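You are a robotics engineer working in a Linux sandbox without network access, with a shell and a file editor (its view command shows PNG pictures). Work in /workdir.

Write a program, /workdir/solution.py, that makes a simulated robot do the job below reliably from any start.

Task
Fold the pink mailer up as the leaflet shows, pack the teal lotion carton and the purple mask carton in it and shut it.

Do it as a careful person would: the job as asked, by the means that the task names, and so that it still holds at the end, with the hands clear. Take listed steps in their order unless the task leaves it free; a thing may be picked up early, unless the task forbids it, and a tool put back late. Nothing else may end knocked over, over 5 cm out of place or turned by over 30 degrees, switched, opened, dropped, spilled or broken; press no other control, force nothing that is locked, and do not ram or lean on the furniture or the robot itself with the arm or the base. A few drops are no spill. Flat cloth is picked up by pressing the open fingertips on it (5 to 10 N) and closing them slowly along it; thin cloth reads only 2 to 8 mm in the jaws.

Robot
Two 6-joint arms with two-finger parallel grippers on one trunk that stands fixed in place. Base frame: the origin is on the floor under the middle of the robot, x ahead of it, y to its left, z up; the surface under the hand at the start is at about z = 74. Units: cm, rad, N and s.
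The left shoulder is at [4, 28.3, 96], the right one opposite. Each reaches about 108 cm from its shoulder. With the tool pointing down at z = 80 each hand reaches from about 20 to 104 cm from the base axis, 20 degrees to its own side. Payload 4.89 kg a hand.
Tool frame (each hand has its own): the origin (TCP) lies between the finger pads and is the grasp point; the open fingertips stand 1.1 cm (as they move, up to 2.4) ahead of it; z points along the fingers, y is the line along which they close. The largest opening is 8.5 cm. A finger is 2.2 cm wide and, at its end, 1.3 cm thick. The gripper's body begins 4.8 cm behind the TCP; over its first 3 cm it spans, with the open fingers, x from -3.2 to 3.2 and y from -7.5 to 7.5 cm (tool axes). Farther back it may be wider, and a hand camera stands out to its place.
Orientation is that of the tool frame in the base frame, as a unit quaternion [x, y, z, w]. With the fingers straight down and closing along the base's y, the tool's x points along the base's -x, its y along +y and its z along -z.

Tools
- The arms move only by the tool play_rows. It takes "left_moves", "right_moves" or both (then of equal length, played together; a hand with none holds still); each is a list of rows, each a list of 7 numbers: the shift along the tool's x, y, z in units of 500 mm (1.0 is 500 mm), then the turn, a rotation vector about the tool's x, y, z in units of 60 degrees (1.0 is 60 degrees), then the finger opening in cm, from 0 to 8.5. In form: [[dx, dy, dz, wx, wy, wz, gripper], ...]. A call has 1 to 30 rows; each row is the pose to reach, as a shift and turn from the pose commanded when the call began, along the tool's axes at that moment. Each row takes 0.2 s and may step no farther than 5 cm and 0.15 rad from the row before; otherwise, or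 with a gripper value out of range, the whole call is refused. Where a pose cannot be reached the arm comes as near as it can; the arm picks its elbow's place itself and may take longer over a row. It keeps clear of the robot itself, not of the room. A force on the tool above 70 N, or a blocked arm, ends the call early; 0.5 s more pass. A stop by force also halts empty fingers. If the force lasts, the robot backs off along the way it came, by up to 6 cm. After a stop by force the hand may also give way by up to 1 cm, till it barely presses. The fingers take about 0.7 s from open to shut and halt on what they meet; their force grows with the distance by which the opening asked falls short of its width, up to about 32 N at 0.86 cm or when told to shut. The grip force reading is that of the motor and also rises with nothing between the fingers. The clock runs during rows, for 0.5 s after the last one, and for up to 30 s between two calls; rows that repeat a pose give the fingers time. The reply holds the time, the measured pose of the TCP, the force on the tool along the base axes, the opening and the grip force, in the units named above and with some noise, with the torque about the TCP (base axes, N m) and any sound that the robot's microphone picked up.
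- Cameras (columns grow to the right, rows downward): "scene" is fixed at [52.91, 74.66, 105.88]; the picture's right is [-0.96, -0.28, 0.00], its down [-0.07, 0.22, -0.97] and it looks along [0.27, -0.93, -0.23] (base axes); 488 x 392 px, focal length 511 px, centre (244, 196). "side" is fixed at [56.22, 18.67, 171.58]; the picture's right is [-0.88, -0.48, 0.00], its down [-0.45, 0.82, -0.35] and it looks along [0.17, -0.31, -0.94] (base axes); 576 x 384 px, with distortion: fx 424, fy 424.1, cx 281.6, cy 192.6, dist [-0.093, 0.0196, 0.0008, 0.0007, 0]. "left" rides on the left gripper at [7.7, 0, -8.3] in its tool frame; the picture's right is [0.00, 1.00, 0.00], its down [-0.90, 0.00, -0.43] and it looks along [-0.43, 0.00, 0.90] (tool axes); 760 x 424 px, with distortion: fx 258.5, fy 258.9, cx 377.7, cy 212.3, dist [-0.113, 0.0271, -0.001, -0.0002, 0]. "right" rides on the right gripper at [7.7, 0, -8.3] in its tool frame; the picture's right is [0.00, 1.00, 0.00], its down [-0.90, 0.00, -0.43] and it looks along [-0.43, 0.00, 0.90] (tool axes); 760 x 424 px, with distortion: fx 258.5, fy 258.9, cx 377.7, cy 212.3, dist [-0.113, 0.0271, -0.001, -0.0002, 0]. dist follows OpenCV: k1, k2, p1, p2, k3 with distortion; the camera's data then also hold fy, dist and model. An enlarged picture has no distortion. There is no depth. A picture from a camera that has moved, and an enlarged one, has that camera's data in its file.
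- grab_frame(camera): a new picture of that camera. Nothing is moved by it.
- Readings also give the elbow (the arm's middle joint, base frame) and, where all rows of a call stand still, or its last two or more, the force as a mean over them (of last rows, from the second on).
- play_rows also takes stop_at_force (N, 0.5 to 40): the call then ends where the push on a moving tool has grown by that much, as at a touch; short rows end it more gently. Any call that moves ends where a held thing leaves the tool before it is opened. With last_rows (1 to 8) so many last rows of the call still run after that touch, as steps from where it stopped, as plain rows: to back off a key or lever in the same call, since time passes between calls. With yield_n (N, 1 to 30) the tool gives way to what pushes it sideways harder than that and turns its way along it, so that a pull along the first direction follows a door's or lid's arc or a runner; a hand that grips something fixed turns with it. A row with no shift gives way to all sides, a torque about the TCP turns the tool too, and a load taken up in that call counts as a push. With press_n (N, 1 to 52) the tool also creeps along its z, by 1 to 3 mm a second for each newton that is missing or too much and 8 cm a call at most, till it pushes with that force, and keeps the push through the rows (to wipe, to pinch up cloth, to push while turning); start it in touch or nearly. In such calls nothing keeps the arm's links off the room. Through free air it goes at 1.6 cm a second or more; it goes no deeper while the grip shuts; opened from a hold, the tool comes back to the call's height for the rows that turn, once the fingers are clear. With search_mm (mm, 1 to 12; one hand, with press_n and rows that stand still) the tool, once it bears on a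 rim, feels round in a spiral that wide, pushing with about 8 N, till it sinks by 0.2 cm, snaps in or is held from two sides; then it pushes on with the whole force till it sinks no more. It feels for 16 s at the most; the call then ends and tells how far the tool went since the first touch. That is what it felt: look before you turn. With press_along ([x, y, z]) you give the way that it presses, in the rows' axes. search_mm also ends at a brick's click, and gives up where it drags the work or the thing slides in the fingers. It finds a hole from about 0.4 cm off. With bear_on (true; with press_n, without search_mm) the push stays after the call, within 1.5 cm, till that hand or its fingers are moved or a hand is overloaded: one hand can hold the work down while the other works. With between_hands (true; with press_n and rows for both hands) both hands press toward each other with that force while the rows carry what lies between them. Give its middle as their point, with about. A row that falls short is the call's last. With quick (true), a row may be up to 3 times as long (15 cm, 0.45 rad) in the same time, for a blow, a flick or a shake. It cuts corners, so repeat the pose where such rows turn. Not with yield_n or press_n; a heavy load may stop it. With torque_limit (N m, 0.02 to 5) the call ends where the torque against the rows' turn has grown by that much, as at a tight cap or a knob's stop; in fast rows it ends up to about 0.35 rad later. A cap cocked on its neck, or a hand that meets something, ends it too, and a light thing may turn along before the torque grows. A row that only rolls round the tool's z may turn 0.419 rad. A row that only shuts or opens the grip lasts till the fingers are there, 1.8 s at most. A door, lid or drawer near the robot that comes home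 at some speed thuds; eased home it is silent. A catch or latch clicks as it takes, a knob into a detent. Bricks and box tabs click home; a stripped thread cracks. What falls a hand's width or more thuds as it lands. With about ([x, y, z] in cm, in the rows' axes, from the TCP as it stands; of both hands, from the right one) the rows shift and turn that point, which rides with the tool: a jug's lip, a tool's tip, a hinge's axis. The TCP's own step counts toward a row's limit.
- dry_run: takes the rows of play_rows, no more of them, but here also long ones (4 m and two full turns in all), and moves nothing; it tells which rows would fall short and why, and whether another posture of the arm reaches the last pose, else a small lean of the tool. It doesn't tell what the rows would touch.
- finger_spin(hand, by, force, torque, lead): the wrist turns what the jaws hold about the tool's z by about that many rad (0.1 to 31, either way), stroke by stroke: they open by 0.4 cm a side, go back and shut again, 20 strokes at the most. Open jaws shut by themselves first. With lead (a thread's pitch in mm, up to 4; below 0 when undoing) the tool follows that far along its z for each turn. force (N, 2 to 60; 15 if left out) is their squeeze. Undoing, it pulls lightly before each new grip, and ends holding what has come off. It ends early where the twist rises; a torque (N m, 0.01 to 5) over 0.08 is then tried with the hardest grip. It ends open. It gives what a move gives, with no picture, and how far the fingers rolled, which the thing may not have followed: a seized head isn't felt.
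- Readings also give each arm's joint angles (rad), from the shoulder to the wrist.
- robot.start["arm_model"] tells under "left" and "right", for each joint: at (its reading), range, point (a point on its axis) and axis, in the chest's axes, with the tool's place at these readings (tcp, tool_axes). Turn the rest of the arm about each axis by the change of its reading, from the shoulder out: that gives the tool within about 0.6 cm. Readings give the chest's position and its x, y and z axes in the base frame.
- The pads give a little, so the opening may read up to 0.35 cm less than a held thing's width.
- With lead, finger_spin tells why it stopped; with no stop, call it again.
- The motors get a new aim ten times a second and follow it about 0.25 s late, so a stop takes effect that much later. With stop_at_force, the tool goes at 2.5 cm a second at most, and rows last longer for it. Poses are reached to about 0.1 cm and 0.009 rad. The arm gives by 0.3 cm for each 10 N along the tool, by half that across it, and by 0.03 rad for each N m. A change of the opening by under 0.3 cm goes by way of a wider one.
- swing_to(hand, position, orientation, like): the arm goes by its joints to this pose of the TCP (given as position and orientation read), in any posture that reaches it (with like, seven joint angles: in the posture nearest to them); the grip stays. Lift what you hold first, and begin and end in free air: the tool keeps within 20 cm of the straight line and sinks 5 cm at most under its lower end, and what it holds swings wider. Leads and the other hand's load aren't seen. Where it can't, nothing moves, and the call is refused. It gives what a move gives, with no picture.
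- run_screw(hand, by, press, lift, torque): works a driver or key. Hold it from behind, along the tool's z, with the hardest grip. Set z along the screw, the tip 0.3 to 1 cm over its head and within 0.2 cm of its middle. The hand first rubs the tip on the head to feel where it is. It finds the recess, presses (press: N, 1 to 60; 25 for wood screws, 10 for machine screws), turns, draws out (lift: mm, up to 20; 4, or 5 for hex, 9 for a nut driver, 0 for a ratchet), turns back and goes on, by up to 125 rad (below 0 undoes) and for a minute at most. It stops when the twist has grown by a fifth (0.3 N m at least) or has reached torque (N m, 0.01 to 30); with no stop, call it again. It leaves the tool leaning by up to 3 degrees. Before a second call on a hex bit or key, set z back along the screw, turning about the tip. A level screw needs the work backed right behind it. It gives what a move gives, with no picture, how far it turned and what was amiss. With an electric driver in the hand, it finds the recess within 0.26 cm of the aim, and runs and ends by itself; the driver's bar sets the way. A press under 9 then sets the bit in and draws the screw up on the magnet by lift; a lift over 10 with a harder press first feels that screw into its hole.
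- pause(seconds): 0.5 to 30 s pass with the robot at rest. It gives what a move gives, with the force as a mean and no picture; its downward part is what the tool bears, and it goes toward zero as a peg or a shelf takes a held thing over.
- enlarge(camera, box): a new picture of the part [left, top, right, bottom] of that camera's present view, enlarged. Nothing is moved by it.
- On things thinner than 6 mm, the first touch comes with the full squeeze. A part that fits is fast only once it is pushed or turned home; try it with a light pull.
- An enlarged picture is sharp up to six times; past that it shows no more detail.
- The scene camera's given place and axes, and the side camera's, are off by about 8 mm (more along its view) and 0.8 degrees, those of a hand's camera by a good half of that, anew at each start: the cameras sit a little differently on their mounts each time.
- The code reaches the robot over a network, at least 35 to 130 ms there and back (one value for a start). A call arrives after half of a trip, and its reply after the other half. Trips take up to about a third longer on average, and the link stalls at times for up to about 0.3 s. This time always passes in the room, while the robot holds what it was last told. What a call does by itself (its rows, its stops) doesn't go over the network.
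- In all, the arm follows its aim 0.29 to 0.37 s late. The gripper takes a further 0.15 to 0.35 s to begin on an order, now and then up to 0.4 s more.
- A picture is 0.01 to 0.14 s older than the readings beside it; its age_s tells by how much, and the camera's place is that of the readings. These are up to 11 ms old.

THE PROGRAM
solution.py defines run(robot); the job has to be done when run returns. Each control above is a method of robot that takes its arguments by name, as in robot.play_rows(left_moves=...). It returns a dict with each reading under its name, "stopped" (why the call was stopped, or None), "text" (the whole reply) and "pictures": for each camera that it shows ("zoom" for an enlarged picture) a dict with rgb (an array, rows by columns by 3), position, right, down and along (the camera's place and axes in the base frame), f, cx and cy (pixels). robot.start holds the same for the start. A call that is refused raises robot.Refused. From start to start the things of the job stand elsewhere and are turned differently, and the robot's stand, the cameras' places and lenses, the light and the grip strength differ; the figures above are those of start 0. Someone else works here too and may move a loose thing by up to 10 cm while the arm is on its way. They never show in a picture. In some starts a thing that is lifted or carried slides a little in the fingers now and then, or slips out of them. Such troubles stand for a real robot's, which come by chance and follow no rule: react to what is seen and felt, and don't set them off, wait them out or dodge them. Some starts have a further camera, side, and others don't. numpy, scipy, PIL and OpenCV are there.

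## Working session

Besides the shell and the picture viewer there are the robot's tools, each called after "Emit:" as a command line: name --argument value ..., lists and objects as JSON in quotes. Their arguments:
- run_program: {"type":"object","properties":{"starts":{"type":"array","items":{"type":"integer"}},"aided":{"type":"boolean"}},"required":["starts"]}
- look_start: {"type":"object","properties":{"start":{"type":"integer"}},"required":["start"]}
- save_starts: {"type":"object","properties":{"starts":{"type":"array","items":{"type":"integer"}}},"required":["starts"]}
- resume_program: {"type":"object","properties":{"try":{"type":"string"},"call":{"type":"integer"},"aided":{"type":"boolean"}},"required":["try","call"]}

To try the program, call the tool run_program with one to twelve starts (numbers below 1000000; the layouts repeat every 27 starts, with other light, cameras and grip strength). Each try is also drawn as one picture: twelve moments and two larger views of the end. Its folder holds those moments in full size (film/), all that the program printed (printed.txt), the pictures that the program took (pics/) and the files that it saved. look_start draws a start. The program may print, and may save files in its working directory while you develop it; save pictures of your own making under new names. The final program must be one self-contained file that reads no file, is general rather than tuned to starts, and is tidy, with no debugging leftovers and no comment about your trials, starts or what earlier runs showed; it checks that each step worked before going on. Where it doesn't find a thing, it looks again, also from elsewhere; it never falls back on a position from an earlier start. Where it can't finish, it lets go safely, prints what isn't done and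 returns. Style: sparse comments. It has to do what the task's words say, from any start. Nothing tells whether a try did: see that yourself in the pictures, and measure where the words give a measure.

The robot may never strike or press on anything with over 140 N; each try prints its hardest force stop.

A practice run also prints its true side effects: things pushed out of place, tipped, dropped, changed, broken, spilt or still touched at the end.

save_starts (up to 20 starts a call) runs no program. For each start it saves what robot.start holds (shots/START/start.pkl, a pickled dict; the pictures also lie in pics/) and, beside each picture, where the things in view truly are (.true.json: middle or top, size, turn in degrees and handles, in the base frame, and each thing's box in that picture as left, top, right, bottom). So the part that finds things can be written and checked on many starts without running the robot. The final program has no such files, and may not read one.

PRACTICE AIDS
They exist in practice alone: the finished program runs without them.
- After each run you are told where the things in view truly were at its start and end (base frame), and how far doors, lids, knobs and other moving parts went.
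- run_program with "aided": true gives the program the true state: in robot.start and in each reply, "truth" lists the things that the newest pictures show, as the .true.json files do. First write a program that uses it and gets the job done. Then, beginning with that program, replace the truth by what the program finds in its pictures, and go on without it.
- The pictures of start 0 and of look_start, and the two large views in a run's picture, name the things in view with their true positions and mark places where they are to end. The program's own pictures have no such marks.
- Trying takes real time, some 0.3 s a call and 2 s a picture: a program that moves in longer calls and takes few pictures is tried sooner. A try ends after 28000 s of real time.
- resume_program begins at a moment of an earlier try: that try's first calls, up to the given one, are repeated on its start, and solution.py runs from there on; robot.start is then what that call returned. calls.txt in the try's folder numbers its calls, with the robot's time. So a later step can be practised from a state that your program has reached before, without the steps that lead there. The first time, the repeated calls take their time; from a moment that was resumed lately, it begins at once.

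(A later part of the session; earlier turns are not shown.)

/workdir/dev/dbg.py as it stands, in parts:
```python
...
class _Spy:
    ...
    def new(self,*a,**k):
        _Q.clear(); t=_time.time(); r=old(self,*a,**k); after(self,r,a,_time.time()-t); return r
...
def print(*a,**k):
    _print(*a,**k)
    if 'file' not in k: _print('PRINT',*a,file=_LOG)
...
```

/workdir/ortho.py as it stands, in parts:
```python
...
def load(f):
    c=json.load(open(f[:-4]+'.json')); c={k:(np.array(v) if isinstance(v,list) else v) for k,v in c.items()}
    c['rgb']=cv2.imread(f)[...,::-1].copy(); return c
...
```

```bash
cd /workdir && sed -n 1,57p dev/job.py && sed -n 345,592p dev/job.py
```

```text
SURVEY = [((22, 62, 37), (-90, 10, 0)), ((22, 76, 34), (0, 0, 90)), ((22, 76, 34), (0, 0, -90))]
SECOND_SURVEY = [((36, 60, 40), (-90, 15, 0)), ((13, 64, 41), (-90, 15, 0)), ((34, 72, 37), (0, 0, 90))]
PRESS_POINTS = [(18.5, 0), (-18.5, 0), (12, 0), (-12, 0), (0, -8.5), (6, -8.5), (-6, -8.5), (0, 23.5),
                (5, 18.5), (-5, 18.5), (0, 13), (6, 8), (-6, 8), (6, 0), (-6, 0)]
MIDDLE = (0, 4.5, 0)
HANDLES = {'front': 6, 'left inner': 2.5, 'right inner': 2.5}
BOARD_POSES = [(6, 22, 3), (38, 0, 3), (52, 0, 4.5)]
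FREE = {'x': 9, 'y': 9, 'yaw': 20}
ROLLED = {'outer': 90, 'top': 84, 'inner': 96, 'front ear': 90, 'back ear': 90}
LIDS = [{'lid': a, 'flap': b} for a, b in ((90, 88), (0, 45), (30, 50), (58, 65), (0, 0), (25, 0), (55, 0))]


def flap_crease(lid):
    return vec(5.3 - 9.96 * sin(lid), 6.22 + 9.96 * cos(lid))


def on_wall(frame, out, up, tilt, grip=SHUT):
    """Pose with the jaws astride a wall that stands at this tilt on the frame's x axis."""
    return (*tip(frame.at(0, -out, up), frame.tool(-90, 90 - tilt, 90))[:2], grip)


def on_board(leaflet, along, height, lean, twist=0., grip=SHUT):
    """Pose with the fingertips against the leaflet's board."""
    board, slope = place_of(leaflet), LEAFLET.slope
    normal = board.dir(0, -sin(slope), cos(slope))
    point = board.at(along, height * cos(slope), .4 + height * sin(slope))
    return against(point, normal, rotv(normal * np.radians(-twist)) @ board.tool(-90, lean), grip)


def within_reach(side, p):
    return np.hypot(p[0] - 4, p[1] + 28.3 * side) < 91


def on_side(side, angles):
    return {f'{HAND[side]} {part}': angle for part, angle in angles.items()}


def looseness(state):
    """How far each entry of the mailer's state may be from what is expected."""
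    spread = dict(FREE)
    for wall in ('front', 'back'):
        if state.get(wall):
            spread[wall] = 8
            spread.update({f'{h} {wall} ear': 12 for h in HANDS if not state.get(h + ' outer')})
    if state.get('back'):
        spread.update({part: 12 if abs(state.get(part, 0)) > 20 else 2 for part in ('lid', 'flap', 'left wing', 'right wing')})
    spread.update({h + ' outer': 4 for h in HANDS if state.get(h + ' outer')})
    spread.update({h + ' inner': 10 for h in HANDS if state.get(h + ' inner') and not state.get(h + ' outer')})
    return spread


def near(a, b, distance, angle):
    return np.linalg.norm((a.origin - b.origin)[:2]) < distance and abs(wrap(a.yaw - b.yaw)) < angle


        del self.cartons[carton]

    # Freeing the blank from the leaflet's stand

    def catch(self, beyond=-.5):
        """Where along the stand the blank reaches under it, and how deep."""
        if self.leaflet:
            x, y, _ = place_of(self.leaflet).local(MAILER.rim(self.mailer)).T
            under = (np.abs(x) < LEAFLET.width / 2) & (y > beyond)
            if under.any():
                depth = y[under].max()
                ends = x[under & (y > min(.2, depth - .1)) & ((y < 1.2) | (np.abs(x) > LEAFLET.width / 2 - .7))]
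                return (ends.min() + ends.max()) / 2 if len(ends) else x[under].mean(), depth

    def catch_point(self):
        return place_of(self.leaflet).at(self.catch()[0], 0, 0)

    def crease(self, wall):
        """Frame on the middle of a wall's crease, its y pointing into the blank."""
        blank, (_, point, (x, y), _) = place_of(self.mailer), PANELS[wall]
        return Place(blank.at(*point, CARD / 2), blank.yaw + np.degrees(np.arctan2(x, -y)))

    def far_wall(self):
        def merit(crease):
            return crease.dir(0, 1, 0) @ (unit(self.catch_point() - crease.origin) + vec(.5, 0, 0))

        return max(HANDLES, key=lambda wall: merit(self.crease(wall)))

    def handle(self, wall):
        """Point of the crease from which the pull is nearly square to the wall."""
        crease = self.crease(wall)
        x, y, _ = crease.local(self.catch_point())
        x += y * np.tan(np.radians(.3 * wrap(self.leaflet['yaw'] - crease.yaw)))
        return Place(crease.at(np.clip(x, -HANDLES[wall], HANDLES[wall]), 0, 0), crease.yaw)

    def see_both(self):
        bent = [{wall: angle} for wall in HANDLES if self.mailer.get(wall) for angle in (55, 18)]
        self.locate(*bent)
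        if not (self.see_leaflet(self.views) or self.see_leaflet(self.tour(SURVEY[:1]))):
            raise Trouble('the leaflet is not seen')

    def shortfall(self, wall):
        handle = self.handle(wall)
        return handle.at(0, -2.4, 0)[0] + abs(handle.dir(1.1, 0, 0)[0]) + .5 - self.edge

    def draw_out(self, wall):
        """Slide the blank, and the stand with it, until the wall overhangs the table."""
        x, y = Plan.local(place_of(self.leaflet))
        both = Plan.cover(MAILER, self.mailer) | (np.abs(x) < LEAFLET.width / 2) & (y > 0) & (y < LEAFLET.depth)
        self.clear_way(np.any([np.roll(both, -cells, 1) for cells in range(0, 2 * int(max(self.shortfall(wall), 0)) + 8, 2)], axis=0))
        for extra in range(3, 9):
            _log('  NOTE draw', wall, self.catch() and round(self.shortfall(wall), 1))
            if not self.catch() or self.shortfall(wall) < 0:
                return
            blank = place_of(self.mailer)
            self.slide(Place(blank.origin - vec(1.1 * self.shortfall(wall) + extra, 0, 0), blank.yaw), caught=True)
            self.leaflet['x'] += (self.mailer['x'] - blank.origin[0]) / 2
            self.see_both()
        raise Trouble('the blank does not slide')

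    def take_wall(self, wall, side):
        """Bend the overhanging wall upright and seat the fingertips in its crease, where it cannot pull out."""
        arms, hand = self.arms, HAND[side]
        frame, then, origin = self.handle(wall).on(side), arms.last['time'], self.crease(wall).origin
        arms.go(hand, shifted(on_wall(frame, 3, .2, 50, OPEN), 9 * UP), settle=1)
        self.see_mailer(self.look())
        moved = self.crease(wall).origin - origin
        if np.linalg.norm(moved) > 5:
            raise Trouble('the mailer has moved')
        moved *= 1 + 4.5 / (arms.last['time'] - then + 1)
        frame = Place(frame.origin + moved, self.crease(wall).yaw, side)
        out = max(.4, (frame.origin[0] + abs(frame.dir(1.1, 0, 0)[0]) + .4 - self.edge) / frame.dir(0, 1, 0)[0] - 3)
        self.mailer[wall] = 100
        arms.go(hand, on_wall(frame, 3, .2, 50, OPEN))
        arms.go(hand, on_wall(frame, out, .2, 50, OPEN), on_wall(frame, .6, 1.5, 50, 7.5), on_wall(frame, 1.4, 2, 50), step=.7, settle=2)
        arms.grip(hand, SHUT)
        seat = Place(np.maximum(frame.origin, [self.edge + 2.5, -99, 0]), frame.yaw, side)
        arms.go(hand, on_wall(frame, 0, 3.4, 90), on_wall(seat, 0, 3.4, 90), step=1, turn=.1)
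        self.pinch(hand)
        arms.go(hand, on_wall(seat, 0, 3.4, 90, .9), on_wall(seat, 0, 3.4, 90, .9), on_wall(seat, 0, -.15, 90, .9), step=.5, settle=2)
        self.seat(seat)
        self.move_both(seat.origin - self.handle(wall).origin)

    def retake_wall(self, frame):
        """Take the raised wall anew, from above or from elsewhere along its crease."""
        arms, hand, wide = self.arms, HAND[frame.side], on_wall(frame, .7, .6, 85, 8)
        across, _, height = frame.local(arms.fingertips(hand))
        arms.go(hand, shifted(wide, frame.dir(across, 0, 0) if height < 3 else 8 * UP), settle=3)
        arms.go(hand, wide, on_wall(frame, 0, .2, 90), step=1.5, settle=1)
        self.seat(frame)

    def seat(self, frame):
        self.pinch(HAND[frame.side])
        self.arms.go(HAND[frame.side], on_wall(frame, 0, -.1 if frame.origin[0] > self.edge + 1 else .3, 100), turn=.1)
        self.grasp = frame

    def move_both(self, by):
        for state in (self.mailer, self.leaflet):
            state.update(x=state['x'] + by[0], y=state['y'] + by[1])

    def draw_by(self, distance):
        """Move the held blank, and the stand with it, toward the robot."""
        frame = Place(self.grasp.origin - vec(distance, 0, 0), self.grasp.yaw, self.grasp.side)
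        self.arms.go(HAND[frame.side], on_wall(self.grasp, 0, .4, 100), on_wall(frame, 0, .4, 100), step=1.2)
        self.seat(frame)

    def watch(self, along):
        """Look at blank and stand while one hand holds the wall."""
        arms, side = self.arms, -self.grasp.side
        board = place_of(self.leaflet).on(side)
        beside = 10 + max(board.local(self.grasp.origin)[0], side * along)
        for back in (13, 22):
            arms.rest({HAND[side]: [tip(board.at(beside + back - 13, -back, 5 + back), board.tool(-45, 25), OPEN)]})
            views = self.look(HAND[side])
            if self.see_mailer(views, good=.4) and self.see_leaflet(views):
                return
        raise Trouble('the blank and the stand are not both seen')

    def reach_board(self, poses):
        """Pose of the free hand on the board, astride the catch; draws the work nearer if it is out of reach."""
        side, along = -self.grasp.side, np.clip(self.catch()[0], -15.5, 15.5)
        for nearer in range(0, 15, 2):
            for lean, twist, height in poses:
                pose = shifted(on_board(self.leaflet, along, height, lean, twist * side, OPEN), vec(-nearer, 0, 0))
                if self.arms.reaches(HAND[side], pose, shifted(pose, vec(4.2, 0, 0))):
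                    if nearer:
                        self.draw_by(nearer)
                        self.move_both(vec(-nearer, 0, 0))
                    return pose
        raise Trouble('the leaflet is out of reach')

    def strain(self, rise, seconds):
        """Push the board away from the held wall, which is raised by this angle; gives how fast the card creeps out."""
        arms, holder, hand = self.arms, HAND[self.grasp.side], HAND[-self.grasp.side]
        pose = self.reach_board(BOARD_POSES[:1] if rise or self.mailer.get('front') else BOARD_POSES)
        catch, ahead, level = self.catch_point(), place_of(self.leaflet).dir(0, 1, 0), arms.aim[holder]
        way = unit((catch - self.grasp.origin) * [1, 1, 0])
        axis = np.cross(UP, way)
        arc = [swung(swung(level, self.grasp.origin, axis, -a / 2), catch, axis, a) for a in np.linspace(0, rise, 4)]
        arms.go(hand, shifted(pose, 4 * UP - 3 * ahead), shifted(pose, -1.5 * ahead))
        if rise:
            arms.go(holder, *arc, step=2, turn=.08)
        arms.touch(hand, shifted(pose, 1.5 * ahead), newtons=5, step=.5)

        def span():
            return (arms.pose(hand)[0] - arms.pose(holder)[0]) @ way

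        start, first, until, step, steady = arms.aim[hand], span(), arms.last['time'] + seconds, .5, []
        while arms.last['time'] < until and span() - first < 3.4:
            before = span()
            stopped = arms.move({hand: [shifted(arms.aim[hand], step * way)]}, step=.15, settle=4 if abs(step) > .08 else 20)
            lack = self.strength * cos(rise) + arms.force(hand) @ way
            _log(f"  PULL t{arms.last['time'] - until + seconds:.0f} {span() - first:.2f} P{-arms.force(hand) @ way:.0f},{arms.force(hand) @ axis:.0f},{arms.force(hand)[2]:.0f} g{arms.opening(holder):.2f} M{arms.last[hand + '_moment'][2]:.1f} A{arms.force(holder)[2]:.0f}", stopped or '')
            if stopped or arms.opening(holder) > .75:
                self.strength = max(self.strength - 4, 26)
            if stopped or not .1 < arms.opening(holder) < 1.2:
                break
            if abs(lack) < 5:
                steady.append((arms.last['time'], span() + .012 * lack))
            step = np.clip(.03 * lack + .5 * (span() - before), -.4, .6)
        gone = span() - first
        _log(_snap(self, holder))
        arms.go(hand, shifted(arms.aim[hand], -1.8 * way), step=.6)
        arms.go(hand, shifted(arms.aim[hand], 4 * UP - 3 * ahead))
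        if rise:
            arms.go(holder, *arc[::-1], step=2, turn=.08)
        self.leaflet.update(state_of(Place(place_of(self.leaflet).origin + max(gone - .6, 0) * way, self.leaflet['yaw'])))
        return np.polyfit(*np.transpose(steady[2:]), 1)[0] if len(steady) > 5 else 1

    def pull_free(self):
        """One hand holds the blank by the wall opposite the catch while the other pushes the stand off it."""
        arms, wall = self.arms, next((wall for wall in HANDLES if self.mailer.get(wall)), self.far_wall())
        raised = self.mailer.get(wall, 0) > 35
        if not raised:
            self.draw_out(wall)
        if not self.catch():
            return
        along, rise, seconds, depths = self.catch()[0], 0, 40, []
        side = 1 if .8 * place_of(self.leaflet).at(along, -14, 0)[1] > self.handle(wall).origin[1] else -1
        if raised:
            self.retake_wall(self.handle(wall).on(side))
            self.mailer[wall] = 100
        else:
            self.take_wall(wall, side)
        while True:
            self.watch(along)
            _log('  NOTE held', HAND[side], 't', round(arms.last['time']), self.grasp.origin[:2].round(), self.crease(wall).local(self.grasp.origin)[:2].round(1), 'skew', round(wrap(self.leaflet['yaw'] - self.crease(wall).yaw)), self.catch() and self.crease(wall).local(self.catch_point())[:2].round(1), 'rise', rise, 'str', self.strength)
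            if not self.catch() or len(depths) > 6 and self.catch()[1] > depths[-6] - .4:
                break
            along, depth = self.catch()
            depths.append(depth)
            if not near(self.handle(wall), self.grasp, 1.5, 6) or arms.opening(HAND[side]) > .6:
                self.retake_wall(self.handle(wall).on(side))
                seconds = 40
                _log('  NOTE regrip')
            if self.strain(rise, seconds) < .003:
                rise = min(rise + 15, 45)
            seconds = min(seconds + 30, 120)
        if self.grasp.origin[0] < self.edge + 1:
            self.draw_by(-min(self.edge + 2.5 - self.grasp.origin[0], 30 if self.catch() else self.room()))
        arms.grip(HAND[side], 8)
        arms.shift(HAND[side], 12 * UP)

    def room(self):
        """How far the blank can go toward the stand."""
        x, y, _ = place_of(self.leaflet).local(MAILER.rim(self.mailer)).T
        return max(-y[np.abs(x) < LEAFLET.width / 2 + 3].max(initial=-30) - 1.5, 0)

    def push_leaflet(self):
        ahead = place_of(self.leaflet).dir(0, 1, 0)
        now, goal = ([on_board(state, 13 * side, 4.5, 45) for side in HAND] for state in (self.leaflet, self.home))
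        self.arms.both(*([shifted(pose, 8 * UP - 5 * ahead), shifted(pose, -2 * ahead)] for pose in now))
        self.arms.move({h: [a, shifted(b, -.5 * ahead)] for h, a, b in zip(HANDS, now, goal)}, step=1, stop_at_force=20)
        self.leaflet = {**self.home, 'x': (self.home['x'] + self.leaflet['x']) / 2}
        self.arms.both(*([shifted(self.arms.aim[h], by) for by in (-3 * ahead, 8 * UP - 8 * ahead)] for h in HANDS))

    def flatten(self, wall):
        """One fingertip pins the blank while the other rocks down on the wall that served as a handle."""
        frame = self.crease(wall).on(-1 if self.crease(wall).origin[1] > 0 else 1)
        arms, hand, flat = self.arms, HAND[frame.side], tip(frame.at(0, .8, -.35), frame.tool(0, 0, 90), 7.5)
        way = [swung(flat, frame.at(0, 5.2, 0), np.cross(frame.dir(0, -1, 0), UP), a) for a in (36, 24, 12, 0)]
        arms.go(hand, shifted(way[0], 10 * UP), shifted(way[0], 2 * UP))
        arms.go(hand, *way, step=.6, turn=.08)
        arms.wait(8)
        self.lift_off(hand)

    def free_blank(self):
        def free():
            self.see_both()
            return not self.catch()

        def back():
            self.see_both()
            return near(place_of(self.leaflet), place_of(self.home), 3.2, 12) or self.leaflet['x'] > self.home['x'] - 1

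        if not self.catch():
            return
        try:
            self.persist('free the blank from the leaflet', self.pull_free, free)
        finally:
            if not back():
                self.persist('put the leaflet back', self.push_leaflet, back)
        for wall in HANDLES:
            if self.mailer.get(wall, 0) > 30:
                self.persist('flatten the blank', lambda: self.flatten(wall), lambda: free() and self.mailer[wall] < 30)

    # Moving the mailer
```

```bash
cd /workdir && cat rl.sh; ./rl.sh 061 0 6 | cut -c1-170 | awk '/^==/{n=0} n++<16'; ./rl.sh 061 23 | tail -5 | cut -c1-250; ls runs/061_start23 runs/061_start23/pics | head -30
```

```text
#!/bin/bash
# rl.sh RUN starts... -> one line per strain round
r=$1; shift; for s in "$@"; do echo == $s; python3 - runs/${r}_start$s/log.txt <<'E'
import sys,re,os
p=[]; leaf=''; K=int(os.environ.get('K',2))
for l in open(sys.argv[1]):
    l=' '.join(l.split())
    if l.startswith('PULL'): p.append(l[5:60]); continue
    if p and not l.startswith('#'):
        k=sorted({round(i*(len(p)-1)/K) for i in range(1,K+1)}); print('     ',' | '.join(p[i] for i in k)); p=[]
    if l.startswith('LEAF'): leaf=re.sub(r'^LEAF (True)? ?\[.*?\] ','',l)
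    elif l.startswith('NOTE held'): print(l[10:],'L',leaf)
    elif l.startswith('NOTE'): print(l[5:],leaf if 'draw' in l else '')
    elif l.startswith('PRINT') or l.startswith('==='): print(l[:110])
    elif 'STOP' in l and 'as much as was asked' not in l and 'left the tool' not in l: print('  ',' '.join(l.split()[:3]),l[l.index('STOP'):][:80])
E
done
== 0
=== step 0 find the things after call 0
=== step 1 fold the back wall up after call 9
draw front 13.5 [100.23 -0.57] -88.5 [-4.2 3.5]
draw front -1.6 [84.70 0.86] -84.9 [-4.6 3.8]
right t 64 [61. -6.] [-0.7 -0.2] skew -24 [ 1.8 29. ] rise 0 str 46 L [87.52 1.94] -83.3 [-4.6 4. ]
      t12 1.85 P18,4,7 g0.30 M-0.6 A1 | t22 3.62 P26,5,9 g0.28 M-1.1 A1
right t 97 [61. -6.] [-2.4 -0.2] skew -33 [ 4.9 29.9] rise 0 str 46 L [89.90 4.18] -90.6 [0.4 2.1]
regrip 
      t12 2.53 P9,2,6 g0.32 M-0.1 A1 | t24 3.62 P36,5,14 g0.28 M-1.0 A0
right t 138 [62. -8.] [-2. -0.3] skew -38 [ 5.3 29.9] rise 0 str 46 L [91.49 5.15] -94.9 [2.8 1.8]
      t15 1.70 P29,3,12 g0.28 M-0.3 A0 | t26 3.44 P42,3,15 g0.36 M-0.7 A0
right t 179 [60. -8.] [-6.1 -0.4] skew -40 [ 5.5 30.1] rise 0 str 46 L [92.25 2.98] -96.9 [4. 1.6]
regrip 
      t15 1.94 P26,4,11 g0.34 M-0.3 A-1 | t26 3.45 P41,3,16 g0.32 M-0.2 A-1
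right t 227 [ 59. -12.] [-3.8 -0.5] skew -38 [ 5.3 29.9] rise 0 str 46 L [89.86 2.00] -95.0 [5. 1.9]
regrip 
      t15 1.79 P28,5,12 g0.27 M-0.3 A-1 | t26 3.52 P40,2,15 g0.36 M-0.1 A-1
== 6
=== step 0 find the things after call 0
=== step 1 fold the back wall up after call 9
draw front 9.6 [93.53 2.58] -78.0 [7.8 2. ]
draw front -0.5 [82.80 0.80] -80.8 [7. 2.7]
left t 60 [56. -1.] [-0.2 -0.4] skew 30 [-3.6 29.3] rise 0 str 46 L [83.63 0.06] -78.1 [7.3 3.2]
      t16 2.29 P30,-5,10 g0.29 M0.8 A0 | t27 3.41 P43,-5,14 g0.29 M1.2 A-0
left t 96 [56. -1.] [ 1.8 -0.4] skew 37 [-5.4 30. ] rise 0 str 46 L [85.61 -0.16] -71.5 [4.2 1.7]
      t18 1.89 P42,-4,14 g0.31 M0.7 A-0 | t32 3.61 P42,-4,15 g0.30 M1.2 A-0
left t 139 [56. -1.] [ 6. -0.9] skew 43 [-6. 30.4] rise 0 str 46 L [88.38 1.86] -66.3 [2.6 1. ]
regrip 
      t14 1.85 P28,-3,10 g0.35 M0.1 A0 | t25 3.41 P41,-4,15 g0.27 M0.3 A-1
left t 184 [56. 3.] [ 3.2 -1.2] skew 43 [-8.3 27.3] rise 0 str 46 L [87.97 1.93] -67.2 [-2.2 1.7]
regrip 
      t9 1.53 P16,-1,7 g0.37 M-0.2 A1 | t16 3.79 P10,-4,8 g0.48 M-0.1 A1
left t 220 [57. 8.] [-2.8 -1.4] skew 40 [-7.6 27.2] rise 0 str 46 L [87.18 -2.12] -71.3 [-4.2 2.4]
regrip 
      t12 2.28 P10,-3,7 g0.37 M-0.1 A1 | t19 4.08 P10,-4,9 g0.41 M-0.2 A1
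      t7 0.95 P13,-3,5 g0.36 M0.0 A1 | t14 3.57 P2,-0,2 g0.27 M-0.1 A2
left t 530 [46. 33.] [-5.5 -0.7] skew 57 None rise 0 str 30 L [78.63 12.82] -66.7 None
PRINT fold the back wall up: the mailer is not found in the shape expected
=== step 2 fold the front wall up after call 375
PRINT Stopped: the mailer is not found in the shape expected. Not done: fold the back wall up, fold the front 
runs/061_start23:
calls.txt
film
film.png
job0.pkl
job1.pkl
job2.pkl
job3.pkl
log.txt
pics
printed.txt
solution.py

runs/061_start23/pics:
000_left.json
000_left.png
000_right.json
000_right.png
000_scene.json
000_scene.png
000_side.json
000_side.png
002_left.json
002_left.png
003_right.json
003_right.png
006_left.json
006_left.png
007_right.json
007_right.png
```

```bash
cd /workdir && grep -n "NOTE held" runs/061_start23/log.txt | tail -1 | cut -c1-20; n=$(grep -n "NOTE held" runs/061_start23/log.txt | tail -1 | cut -d: -f1); sed -n "$n,\$p" runs/061_start23/log.txt | cut -c1-190 | head -24; grep SNAP runs/061_start6/log.txt | head -3 | cut -c1-200; ls runs/061_start6/*.png runs/061_start6/*.jpg 2>/dev/null | head; cat shots/6/pics/000_scene.true.json | python3 -c "
import json,sys
d=json.load(sys.stdin)
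for t in (d if isinstance(d,list) else d.get('things',d)):
    print(str(t)[:300]) if 'leaf' in str(t) else None
"
```

```text
485:  NOTE held left
  NOTE held left t 530 [46. 33.] [-5.5 -0.7] skew 57 None rise 0 str 30
#326 t532 draw_by:1004 l[47.9 32.7 78. ] lF[-1. -0.  2.]g0.27 rF[-1.  0.  0.]g8.51 | [48.4, 24.9, 74.2] -125 t0 F=95   
#327 t533 pinch:1243 l[47.9 32.7 78. ] lF[-1. -0.  1.]g0.27 rF[ 0. -0.  0.]g8.51 | [48.4, 24.9, 74.2] -125 t0 F=95   
#328 t534 seat:994 l[47.9 32.7 77.9] lF[1. 1. 1.]g0.27 rF[-1.  0. -0.]g8.51 | [48.4, 24.9, 74.1] -124 t0 F=95   
#329 t535 pull_free:1101 l[47.9 32.7 77.9] lF[-0.  0.  1.]g8.01 rF[-0. -0.  0.]g8.51 | [49.6, 24.0, 74.2] -126 t0 F=57   
#330 t537 pull_free:1102 l[46.6 32.6 89.7] lF[-1. -1. -1.]g8.01 rF[1. 0. 1.]g8.51 | [49.6, 24.0, 74.2] -126 t0 F=57   
#331 t542 stand_by:733 l[51.4 28.1 99.7] r[ 52.6 -24.   98.2] lF[-0. -0.  0.]g0.02 rF[-0. -0.  0.]g0.01 | [49.6, 24.0, 74.2] -126 t0 F=57   
  SEE True n2 q[0.93, 0.81] 0.3s [49.73 24.06] -126.2 F=59 rfe=5 lfe=2 
   TRUE [49.6, 24.0, 74.2] -126 t0 F=57
  LEAF True [0.83] [78.45 12.46] -66.8  None
#334 t544 stand_by:733 l[52.5 27.9 98.1] r[ 52.5 -23.9  98.2] lF[ 0.  0. -0.]g0.02 rF[-0.  0. -0.]g0.01 | [49.6, 24.0, 74.2] -126 t0 F=57   
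  SEE True n2 q[0.9, 0.78] 0.3s [49.69 24.07] -126.2 F=59 rfe=5 lfe=2 
   TRUE [49.6, 24.0, 74.2] -126 t0 F=57
  LEAF True [0.85] [78.46 12.51] -67.4  None
#337 t548 push_leaflet:1112 l[71.8 23.7 80.2] r[81.9 -0.2 80.1] lF[-1.  0.  0.]g0.02 rF[ 1.  0. -0.]g0.01 | [49.6, 24.0, 74.2] -126 t0    
#338 t561 push_leaflet:1113 l[100.6  20.7  80.2] r[101.   -5.1  80. ] lF[-0. -0.  1.]g0.02 rF[-0.  0. -1.]g0.01 | [49.6, 24.0, 74.2] -126 t0    
#339 t562 push_leaflet:1113 l[101.6  20.5  80.3] r[101.6  -5.3  80. ] lF[-2. -0.  2.]g0.02 rF[-0. -0.  0.]g0.01 | [49.6, 24.0, 74.2] -126 t0    
#340 t563 push_leaflet:1115 l[94.2 17.5 88.2] r[94.3 -8.3 88.1] lF[ 0. -1. -0.]g0.02 rF[ 0. -0.  0.]g0.01 | [49.6, 24.0, 74.2] -126 t0    
#341 t567 stand_by:733 l[52.5 27.9 98.2] r[ 52.6 -24.   98.1] lF[-1.  0.  0.]g0.02 rF[-1. -0. -0.]g0.01 | [49.6, 24.0, 74.2] -126 t0 F=57   
  SEE True n2 q[0.9, 0.78] 0.3s [49.67 24.08] -126.2 F=59 rfe=5 lfe=2 
   TRUE [49.6, 24.0, 74.2] -126 t0 F=57
  LEAF True [0.91] [101.67 13.18] -88.7  None
#344 t573 flatten:1122 l[47.4 25.8 79.7] lF[-0. -1. -0.]g7.53 rF[-1. -1.  0.]g0.01 | [49.6, 24.0, 74.2] -126 t0 F=57   
#345 t577 flatten:1123 l[46.2 26.6 75.4] lF[-0.  0. -0.]g7.53 rF[0. 0. 1.]g0.01 | [47.1, 24.5, 69.8] -125 t37 F=55   
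  SNAP #48 q1.00 [63.06 -1.68] -109.2 F=101 lfe=-2 TRUE [63.0, -1.7, 74.6] -109 t2 F=93 B=1 T=1 rbe=1 rw=1
  SNAP #72 q0.87 [64.54 1.81] -111.7 F=98 rfe=2 TRUE [64.6, 1.9, 74.7] -111 t3 F=92 B=1 T=2 rbe=1 lw=-1
  SNAP #101 q0.21 [64.74 3.81] -118.0 F=92 lfe=2 TRUE [64.7, 3.5, 75.0] -110 t3 F=90 T=2 rbe=1 lw=13 rw=1
runs/061_start6/film.png
```

```bash
cd /workdir && cat dev/core.py | sed -n 95,229p; grep -n "LEAFLET\b" dev/see.py | head; grep -n "class Leaflet" -A16 dev/see.py
```

```text
def as_row(start, pose):
    shift, turn = (pose[0] - start[0]) @ start[1] / 50, turn_between(start[1], pose[1]) / np.radians(60)
    return [float(v) for v in (*shift, *turn, np.clip(pose[2], SHUT, OPEN))]


class Place:
    """Frame on the table: x to the right (mirrored for side -1), y ahead, z up."""

    def __init__(self, origin, yaw=-90., side=1):
        self.origin, self.yaw, self.side = np.asarray(origin, float), yaw, side
        self.axes = rz(yaw) @ np.diag([side, 1., 1.])

    def on(self, side):
        return Place(self.origin, self.yaw, side)

    def at(self, *p):
        return self.origin + self.axes @ vec(*p)

    def dir(self, *v):
        return self.axes @ vec(*v)

    def local(self, p):
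        return (np.asarray(p) - self.origin) @ self.axes

    def tool(self, toward=0., lean=0., roll=0.):
        """Tool leaning toward an azimuth; at roll 0 its camera is on the near side, at 90 toward +x."""
        axis = np.cross(UP, self.dir(cos(toward), sin(toward), 0))
        return rotv(axis * np.radians(lean)) @ rz(self.yaw + 90 + self.side * roll) @ DOWN


class Arms:
    def __init__(self, robot):
        self.robot, self.last = robot, robot.start
        self.aim = {}
        for h in HANDS:
            grip = self.opening(h)
            self.aim[h] = (*self.pose(h), min(grip, OPEN) if grip > .45 else SHUT)

    def pose(self, h):
        return vec(*self.last[h + '_position']), Rot.from_quat(self.last[h + '_orientation']).as_matrix()

    def opening(self, h):
        return self.last[h + '_opening']

    def fingertips(self, h):
        p, R, grip = self.aim[h]
        return p + R[:, 2] * tip_length(grip)

    def force(self, h):
        return vec(*self.last.get(h + '_mean force', self.last[h + '_ft_force']))

    def rows(self, ways, step, turn):
        now = {h: self.aim[h] for h in ways}
        rows = {h: [] for h in ways}
        for k in range(max(map(len, ways.values()))):
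            goal = {h: w[min(k, len(w) - 1)] for h, w in ways.items()}
            ends = {h: (split(now[h][1]), split(goal[h][1])) for h in ways}
            n = max(max(np.linalg.norm(goal[h][0] - now[h][0]) / step, np.linalg.norm(b - a) * 1.15 / turn)
                    for h, (a, b) in ends.items())
            n = max(1, int(np.ceil(n - 1e-6)))
            for h, (a, b) in ends.items():
                (p, _, g), (q, _, e) = now[h], goal[h]
                rows[h] += [(p + (q - p) * t, join(a + (b - a) * t), g + (e - g) * t) for t in np.arange(1, n + 1) / n]
            now = goal
        return rows

    def move(self, ways, step=3.5, turn=.14, settle=0, carrying=False, **options):
        """Play waypoints (position, orientation, opening) per hand; returns why it stopped, if it did."""
        rows = {h: r + r[-1:] * settle for h, r in self.rows(ways, step, turn).items()}
        while any(rows.values()):
            moves = {h + '_moves': [as_row(self.aim[h], pose) for pose in r[:30]] for h, r in rows.items()}
            self.last = reply = self.robot.play_rows(**moves, **options)
            stopped, played = reply['stopped'], max(map(len, moves.values()))
            if stopped:
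                row = re.search(r'row (\d+)', stopped)
                played = min(played, int(row.group(1))) if row else played
            elif any('out of reach' in key for key in reply):
                stopped = 'out of reach'
            for h, r in rows.items():
                goal = r[played - 1]
                self.aim[h] = (*self.pose(h), goal[2]) if stopped or 'press_n' in options else goal
            if stopped and (carrying or 'left the tool' not in stopped):
                return stopped
            if stopped:
                rows = self.rows({h: r[played - 1:] for h, r in rows.items()}, step * 1.01, turn * 1.01)
            else:
                rows = {h: r[played:] for h, r in rows.items()}

    def rest(self, ways, **options):
        """End in free air, where the measured pose is the commanded one; a press leaves the two apart."""
        self.run(ways, settle=2, **options)
        for h in ways:
            self.aim[h] = (*self.pose(h), self.aim[h][2])

    def run(self, ways, **options):
        stopped = self.move(ways, **options)
        if stopped:
            raise Trouble(f'a move was stopped: {stopped}')

    def go(self, h, *way, **options):
        self.run({h: way}, **options)

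    def both(self, left, right, **options):
        self.run({'left': left, 'right': right}, **options)

    def touch(self, h, *way, newtons=3, step=.35):
        return bool(self.move({h: way}, step=step, stop_at_force=newtons))

    def ease(self, h, *way, short=0.):
        """Move slowly through what should be free air, up to this distance from the end."""
        if self.touch(h, *way, newtons=5, step=1) and np.linalg.norm(self.aim[h][0] - way[-1][0]) > short:
            raise Trouble(f'the {h} hand met something unexpected')

    def reaches(self, h, *way):
        rows = self.rows({h: way}, 60, .8)[h]
        try:
            return 'every row is in reach' in self.robot.dry_run(**{h + '_moves': [as_row(self.aim[h], r) for r in rows]})['text']
        except self.robot.Refused:
            return False

    def grip(self, h, opening):
        self.go(h, (*self.aim[h][:2], opening), settle=1)
        return self.opening(h)

    def shift(self, h, by, **options):
        return self.go(h, shifted(self.aim[h], by), **options)

    def wait(self, seconds):
        self.last = self.robot.pause(seconds=seconds)

    def bear(self, h, newtons):
        """Press straight down and keep pressing."""
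        along = [float(v) for v in -UP @ self.aim[h][1]]
        self.go(h, self.aim[h], settle=6, press_n=newtons, press_along=along, bear_on=True)
108:MAILER, LEAFLET = Mailer('pink', CARD), Leaflet('pink')
97:class Leaflet(Shape):
98-    """The three largest drawings on the sloping board; its origin is the middle of the lower edge."""
99-    width, depth, slope = 42, 18, 61
100-    drawings = ([(4.3, 1), (15.7, 1), (15.7, 7.8), (4.3, 7.8)],
101-                [(-15.3, 6.4), (-12.3, 8.5), (-5.2, 5.8), (-5.2, 3.2), (-8.1, 1.1), (-15.3, 3.8)],
102-                [(.2, 14.6), (2.8, 16.7), (9.2, 14.5), (9.2, 12.2), (6.6, 10.2), (.2, 12.6)])
103-
104-    def faces(self, state):
105-        return [np.array(outline) @ [[1, 0, 0], [0, cos(self.slope), sin(self.slope)]] + .4 * UP for outline in self.drawings]
106-
107-
108-MAILER, LEAFLET = Mailer('pink', CARD), Leaflet('pink')
109-TEAL = Carton('teal lotion carton', 'teal', 10, 9, 5, 1.8)
110-PURPLE = Carton('purple mask carton', 'purple', 0, 11, 3.4, 1.9)
111-
112-
113-def place_of(state):
```

```bash
cd /workdir && ls runs/061_start6/pics | grep -E "^0(4[6-9]|7[0-3]|10[0-2])" ; python3 - <<'E'
import json,glob
for f in glob.glob('shots/6/**/*scene*.true.json',recursive=True)[:1]:
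    d=json.load(open(f)); print(str(d)[:1500])
E
sed -n 1,94p dev/core.py
```

```text
{'time_s': 0.0, 'things': [{'name': 'pink mailer', 'centre': [69.4, -6.4, 74.2], 'size': [17.6, 10.3, 0.3], 'yaw': -95.0, 'tilt': 1, 'foot_top_z': [74.0, 74.5], 'box': [211, 234, 317, 277]}, {'name': 'teal lotion carton', 'centre': [64.9, 23.5, 74.9], 'size': [9.0, 5.0, 1.8], 'yaw': 62.0, 'tilt': 0, 'foot_top_z': [74.0, 75.8], 'box': [143, 308, 230, 359]}, {'name': 'pink mailer inside', 'top': [69.8, -6.4, 74.4], 'size': [13.2, 7.6], 'yaw': -95.0}, {'name': 'purple mask carton', 'centre': [83.8, -29.3, 74.9], 'size': [11.0, 3.4, 1.9], 'yaw': 132.0, 'tilt': 0, 'foot_top_z': [74.0, 75.9], 'box': [243, 196, 270, 218]}, {'name': 'clamp bar', 'centre': [73.0, 39.8, 75.4], 'size': [23.0, 1.4, 0.9], 'yaw': 0.0, 'tilt': 0, 'foot_top_z': [75.0, 75.9], 'box': [0, 357, 84, 392]}, {'name': 'pink mailer left inner wall', 'centre': [71.0, 12.1, 74.3], 'handles': [[71.2, 14.4, 74.3]], 'moves': 'turns', 'axis': [1.0, -0.09, 0.0], 'pivot': [70.8, 9.2, 74.3], 'now': -0.2, 'shut_open': [90.0, 0.0], 'box': [160, 276, 238, 308]}, {'name': 'clamp bar', 'centre': [73.0, 44.0, 75.4], 'size': [23.0, 1.4, 0.9], 'yaw': 0.0, 'tilt': 0, 'foot_top_z': [75.0, 75.9]}, {'name': 'bar rest', 'centre': [73.0, 44.0, 74.5], 'size': [13.0, 12.0, 1.0], 'yaw': 0.0, 'tilt': 0, 'foot_top_z': [74.0, 75.0]}, {'name': 'pink mailer left wall top', 'centre': [70.7, 8.8, 74.3], 'moves': 'turns', 'axis': [1.0, -0.09, 0.0], 'pivot': [70.7, 8.5, 74.3], 'now': -0.2, 'shut_open': [90.0, 0.0], 'box': [185, 274, 240, 292]}, {'name
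import re

import cv2
import numpy as np
from scipy.spatial.transform import Rotation as Rot

HANDS = ('left', 'right')
HAND = {-1: 'left', 1: 'right'}
UP = np.array([0., 0., 1.])
DOWN = np.diag([-1., 1., -1.])
SHUT, OPEN = 0., 8.5
CARD = .24


class Trouble(Exception):
    """A step went wrong and may be tried again."""


class Defeat(Exception):
    """A step has run out of tries."""


def vec(*v):
    return np.array(v, float)


def unit(v):
    return np.asarray(v, float) / np.linalg.norm(v)


def sin(deg):
    return np.sin(np.radians(deg))


def cos(deg):
    return np.cos(np.radians(deg))


def wrap(deg):
    return (deg + 180) % 360 - 180


def rotv(v):
    return cv2.Rodrigues(np.asarray(v, float))[0]


def rz(deg):
    return rotv([0, 0, np.radians(deg)])


def turn_between(a, b):
    return Rot.from_matrix(a.T @ b).as_rotvec()


def split(R):
    """Tool orientation as a lean vector and a roll from straight down."""
    axis = np.cross(UP, -R[:, 2])
    size = np.linalg.norm(axis)
    lean = axis / size * np.arctan2(size, -R[2, 2]) if size > 1e-9 else np.zeros(3)
    Z = rotv(-lean) @ R @ DOWN
    return np.r_[lean[:2], np.arctan2(Z[1, 0], Z[0, 0])]


def join(a):
    return rotv([a[0], a[1], 0]) @ rotv([0, 0, a[2]]) @ DOWN


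def tip_length(grip):
    return np.sqrt(5.7 ** 2 - max(grip / 2 - .68, 0) ** 2) - 3.31


def tip(point, R, grip=SHUT):
    """Pose that puts the middle of the fingertips at the point."""
    return point - R[:, 2] * tip_length(grip), R, grip


def against(point, normal, R, grip=SHUT):
    """Pose in which the fingertips just touch the face with this outward normal."""
    x, y, z = np.abs(normal @ R)
    return tip(point + normal * (1.1 * x + grip / 2 * y + max(.75 * y, 1.3 * y - .6 * z)), R, grip)


def shifted(pose, by):
    return pose[0] + by, pose[1], pose[2]


def backed(pose, by):
    return shifted(pose, -by * pose[1][:, 2])


def swung(pose, pivot, axis, deg):
    R = rotv(axis * np.radians(deg))
    return pivot + R @ (pose[0] - pivot), R @ pose[1], pose[2]
```

```bash
cd /workdir && ls runs/061_start6/pics | grep png | tr '\n' ' ' | cut -c1-900; echo; python3 - <<'E'
import json,glob
for f in glob.glob('shots/6/**/*.true.json',recursive=True):
    d=json.load(open(f))
    for t in d['things']:
        if 'leaf' in t['name']: print(f,t)
E
grep -n "leaflet" runs/061_start6/printed.txt | head -5 | cut -c1-300; grep -c . runs/061_start6/log.txt; grep -n "TRUE" runs/061_start6/log.txt | sed -n 1,14p | cut -c1-150
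```

```text
000_left.png 000_right.png 000_scene.png 000_side.png 002_left.png 003_right.png 006_left.png 007_right.png 010_left.png 011_right.png 021_left.png 022_right.png 025_left.png 026_right.png 039_right.png 059_scene.png 060_left.png 065_right.png 089_scene.png 090_left.png 095_right.png 123_scene.png 124_left.png 129_right.png 151_scene.png 152_left.png 156_right.png 174_scene.png 175_left.png 179_right.png 198_scene.png 199_left.png 203_right.png 221_scene.png 222_left.png 227_right.png 231_left.png 232_right.png 239_right.png 255_scene.png 256_left.png 261_right.png 286_scene.png 287_left.png 292_right.png 315_scene.png 316_left.png 320_right.png 336_scene.png 337_left.png 341_right.png 363_scene.png 364_left.png 369_right.png 391_scene.png 392_left.png 396_right.png 409_scene.png 410_left.png 415_right.png 436_scene.png 437_left.png 442_right.png 446_left.png 447_right.png 453_right.png 

635
6:  SEE teal True q[0.0, 0.55] [65.19 23.70] 61.8 TRUE [64.9, 23.5, 74.9] 62.0
7:  SEE purple True q[0.0, 0.94] [83.75 -29.21] 131.3 TRUE [83.8, -29.3, 74.9] 132.0
19:   TRUE [59.4, -2.7, 74.3] -107 t1 rbe=1 rw=1
24:   TRUE [59.5, -2.4, 74.3] -107 t1 rbe=1 rw=1
35:   TRUE [60.8, -3.3, 74.1] -108 t0 F=99 B=1 rw=1
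65:  SNAP #48 q1.00 [63.06 -1.68] -109.2 F=101 lfe=-2 TRUE [63.0, -1.7, 74.6] -109 t2 F=93 B=1 T=1 rbe=1 rw=1
70:   TRUE [61.5, -1.5, 74.2] -109 t1 F=99 T=1
106:  SNAP #72 q0.87 [64.54 1.81] -111.7 F=98 rfe=2 TRUE [64.6, 1.9, 74.7] -111 t3 F=92 B=1 T=2 rbe=1 lw=-1
112:   TRUE [63.4, 2.2, 74.5] -110 t2 F=96 B=2 T=2 rbe=1 ro=1 lw=-1 rw=1
149:  SNAP #101 q0.21 [64.74 3.81] -118.0 F=92 lfe=2 TRUE [64.7, 3.5, 75.0] -110 t3 F=90 T=2 rbe=1 lw=13 rw=1
155:   TRUE [63.3, 3.7, 74.6] -111 t3 F=94 B=2 T=2 rbe=1 lw=13 rw=1
184:  SNAP #126 q0.48 [62.92 2.78] -107.2 F=95 TRUE [63.2, 2.7, 74.3] -104 t1 F=94 T=1 rbe=1 lw=8 rw=1
189:   TRUE [62.3, 2.4, 74.3] -111 t1 F=95 T=1 rbe=1 lw=8 rw=1
216:  SNAP #147 q0.43 [64.30 2.85] -109.2 F=95 lfe=2 TRUE [64.5, 2.4, 74.3] -106 t1 F=94 T=1 rbe=1 lw=10 rw=1
```

```bash
cd /workdir && python3 - <<'E'
from PIL import Image
d='runs/061_start6/pics/'
ims=[Image.open(d+f) for f in ('095_right.png','129_right.png','156_right.png','123_scene.png')]
out=Image.new('RGB',(1520,848))
out.paste(ims[0],(0,0)); out.paste(ims[1],(760,0)); out.paste(ims[2],(0,424)); out.paste(ims[3].crop((100,120,400,290)).resize((748,424),Image.LANCZOS),(760,424))
out.save('m.png')
E
```

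```text
(no output)
```

View /workdir/m.png

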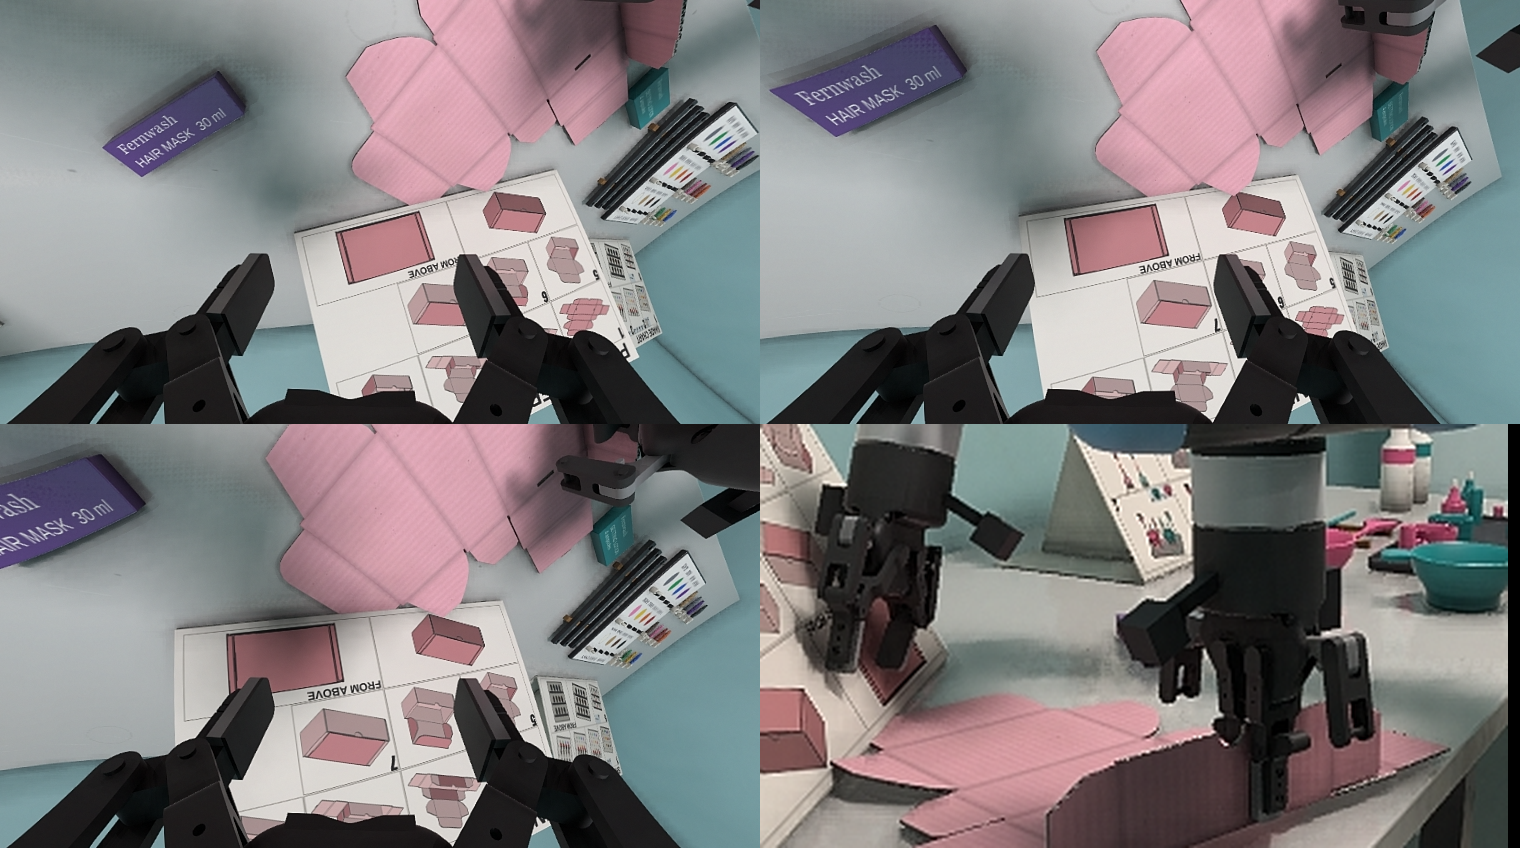

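```bash
cd /workdir && ls runs | grep 051; wc -l dev/x5.py; cat dev/x5.py | cut -c1-190 | head -90; grep -v "^#" runs/051_start0/log.txt | cut -c1-170 | tail -32
```

```text
051_start0
051_start14
051_start17
051_start4
65 dev/x5.py

def _corner(self, side):
    firm = Plan.distance(~Plan.cover(MAILER, self.mailer)) > 1.8
    return vec(*Plan.grid[firm][np.argmin((Plan.x + .3 * side * Plan.y)[firm])], self.top + CARD / 2)
def _look(self):
    self.locate()
    return self.see_leaflet(self.views) or self.see_leaflet(self.tour(SURVEY[:1]))
def _tr(self):
    m = _truth(self.arms.last).get('pink mailer')
    return f"{m['centre'][0]},{m['centre'][1]},{m['yaw']:.0f}" if m else ''
def _wiggle(self):
    arms = self.arms
    side = 1 if self.leaflet['y'] > self.mailer['y'] else -1
    hand, pusher = HAND[side], HAND[-side]
    for _ in range(4):
        blank = place_of(self.mailer)
        draw = _corner(self, side)[0] - self.edge + 2.8
        _log('  NOTE draw', round(draw, 1))
        if draw < .8: break
        try: self.slide(Place(blank.origin - vec(1.15 * draw, 0, 0), blank.yaw))
        except Trouble: self.retreat()
        _look(self)
        if not self.catch(): raise SystemExit('FREE by dragging')
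    P = _corner(self, side)
    for toward, lean in ((-22, 84), (-22, 76), (-15, 70), (-40, 70)):
        R = self.spot.on(side).tool(toward, lean, toward)
        pinch = (*tip(P + 1.4 * R[:, 2], R)[:2], 5)
        way = shifted(backed(pinch, 5), 14 * UP), backed(pinch, 5)
        if arms.reaches(hand, *way, pinch): break
    _log('  NOTE pinch', P, toward, lean)
    arms.go(hand, *way)
    arms.ease(hand, pinch)
    self.pinch(hand)
    def look():
        arms.go(pusher, tip(place_of(self.leaflet).at(-side * 10, -18, 24), self.spot.on(-side).tool(-50, 25)), settle=2)
        views = self.look(pusher); self.see_mailer(views); self.see_leaflet(views)
        if not self.catch(): raise SystemExit('FREE')
    def push(s, calls, rows, high):
        board, (along, depth) = place_of(self.leaflet), self.catch()
        s = np.clip(along + s, -19, 19)
        pose = self.on_board(self.leaflet, s, -side)
        u = unit((board.at(s, 0, 0) - P) * [1, 1, 0])
        arms.go(pusher, *[shifted(pose, -5 * u + 8 * UP)] * high, shifted(pose, -(2 if high else 4) * u), step=3)
        out = []
        for _ in range(calls):
            why = arms.move({pusher: [arms.aim[pusher]]}, settle=rows - 1, press_n=25, press_along=[float(v) for v in u @ pose[1]], bear_on=True)
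            d = arms.pose(pusher)[0] - pose[0]
            out.append(f"{d @ u:.2f} A{arms.force(hand) @ u:.0f} B{-arms.force(pusher) @ u:.0f},{arms.force(pusher)[2]:.0f} [{_tr(self)}]" + ('!' if why else ''))
            if why or d @ u > 6 or arms.opening(hand) < .1: break
        _log(f'  PULL s{s:.0f}', ' | '.join(out))
        arms.aim[pusher] = (*arms.pose(pusher), 0)
        arms.move({pusher: [shifted(arms.aim[pusher], -2 * u), shifted(pose, -5 * u + UP)]}, step=2)
        if arms.opening(hand) < .1: raise SystemExit('pinch lost')
    look()
    push(0, 6, 30, 1)
    look()
    for k in range(3):
        for j, s in enumerate((11, -11, 11, -11)):
            push(s, 2, 12, j == 0)
        look()
    raise SystemExit('caught')
def _fb(self):
    try: _wiggle(self)
    except Trouble as t: raise SystemExit(str(t))
Job.free_blank = _fb
  SEE True n2 q[0.87] 0.1s [69.99 -4.96] -61.7  
   TRUE [69.9, -5.1, 74.2] -62 t1 
  LEAF True [1.01] [92.35 -0.36] -89.5  [-3.2  3.8]
  NOTE draw 1.7
  SEE True n2 q[0.64] 0.1s [70.02 -5.01] -61.7  
   TRUE [69.9, -5.1, 74.2] -62 t1 
  SEE True n2 q[0.88] 0.1s [68.94 -4.83] -61.9  
   TRUE [68.9, -5.0, 74.2] -62 t1 
  LEAF True [0.97] [91.29 -0.23] -89.8  [-3.1  3.8]
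  NOTE draw 0.7
  NOTE pinch [56.   -0.5  74.12] -22 84
  SEE True n1 q[0.87] 0.1s [68.90 -5.04] -62.5  
   TRUE [68.8, -5.0, 74.4] -63 t1 F=2 lfe=-2 lbe=1
  LEAF True [0.94] [91.24 -0.54] -88.7  [-3.1  4. ]
  PULL s-3 1.38 A10 B17,5 [69.2,-5.3,-63] | 2.07 A12 B23,8 [69.5,-5.3,-63] | 2.78 A12 B23,8 [69.7,-5.4,-63] | 3.41 A12 B23,9 [70.0,-5.5,-64] | 3.69 A12 B24,10 [70.3,-5.6,
  SEE True n1 q[0.93] 0.1s [70.27 -5.83] -64.4  
   TRUE [70.2, -5.9, 74.4] -65 t1 lfe=-3 lbe=1
  LEAF True [0.96] [94.18 -0.82] -91.9  [-1.3  2.5]
  PULL s10 1.99 A4 B6,4 [70.2,-6.2,-66] | 4.09 A8 B11,8 [70.3,-6.2,-66]
  PULL s-12 -3.19 A13 B19,10 [71.7,-2.9,-52] | -1.81 A13 B18,11 [71.8,-2.4,-51]
  PULL s10 3.93 A1 B-1,0 [71.6,-2.4,-50] | 5.24 A1 B-1,0 [71.6,-2.4,-50]!
  PULL s-12 -1.50 A9 B11,4 [72.0,-2.0,-49] | 0.51 A11 B13,6 [72.2,-0.7,-44]
  SEE True n1 q[0.09, 0.91] 0.2s [71.99 -0.66] -43.2  
   TRUE [71.9, -0.7, 74.3] -43 t1 F=1 T=2 lfe=-2 lbe=1
  LEAF True [0.88] [96.54 8.36] -55.1  [-8.1  1.8]
  PULL s3 1.14 A8 B10,4 [72.2,-0.5,-43] | 5.11 A4 B3,2 [72.1,0.4,-39]
  PULL s-19 3.45 A2 B-0,-0 [72.1,0.4,-39] | 8.59 A2 B1,1 [72.1,0.4,-39]
  PULL s3 3.52 A1 B-1,0 [72.1,0.4,-39] | 7.95 A1 B-1,0 [72.1,0.4,-39]!
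  PULL s-19 3.23 A1 B-0,-0 [72.0,0.4,-39] | 10.54 A1 B-0,0 [72.0,0.4,-39]
  SEE True n1 q[0.93] 0.0s [72.09 0.56] -38.9  
   TRUE [72.0, 0.4, 74.2] -39 t1 F=2 T=2 lfe=-2
  LEAF True [0.87] [102.49 15.84] -59.3  None
```

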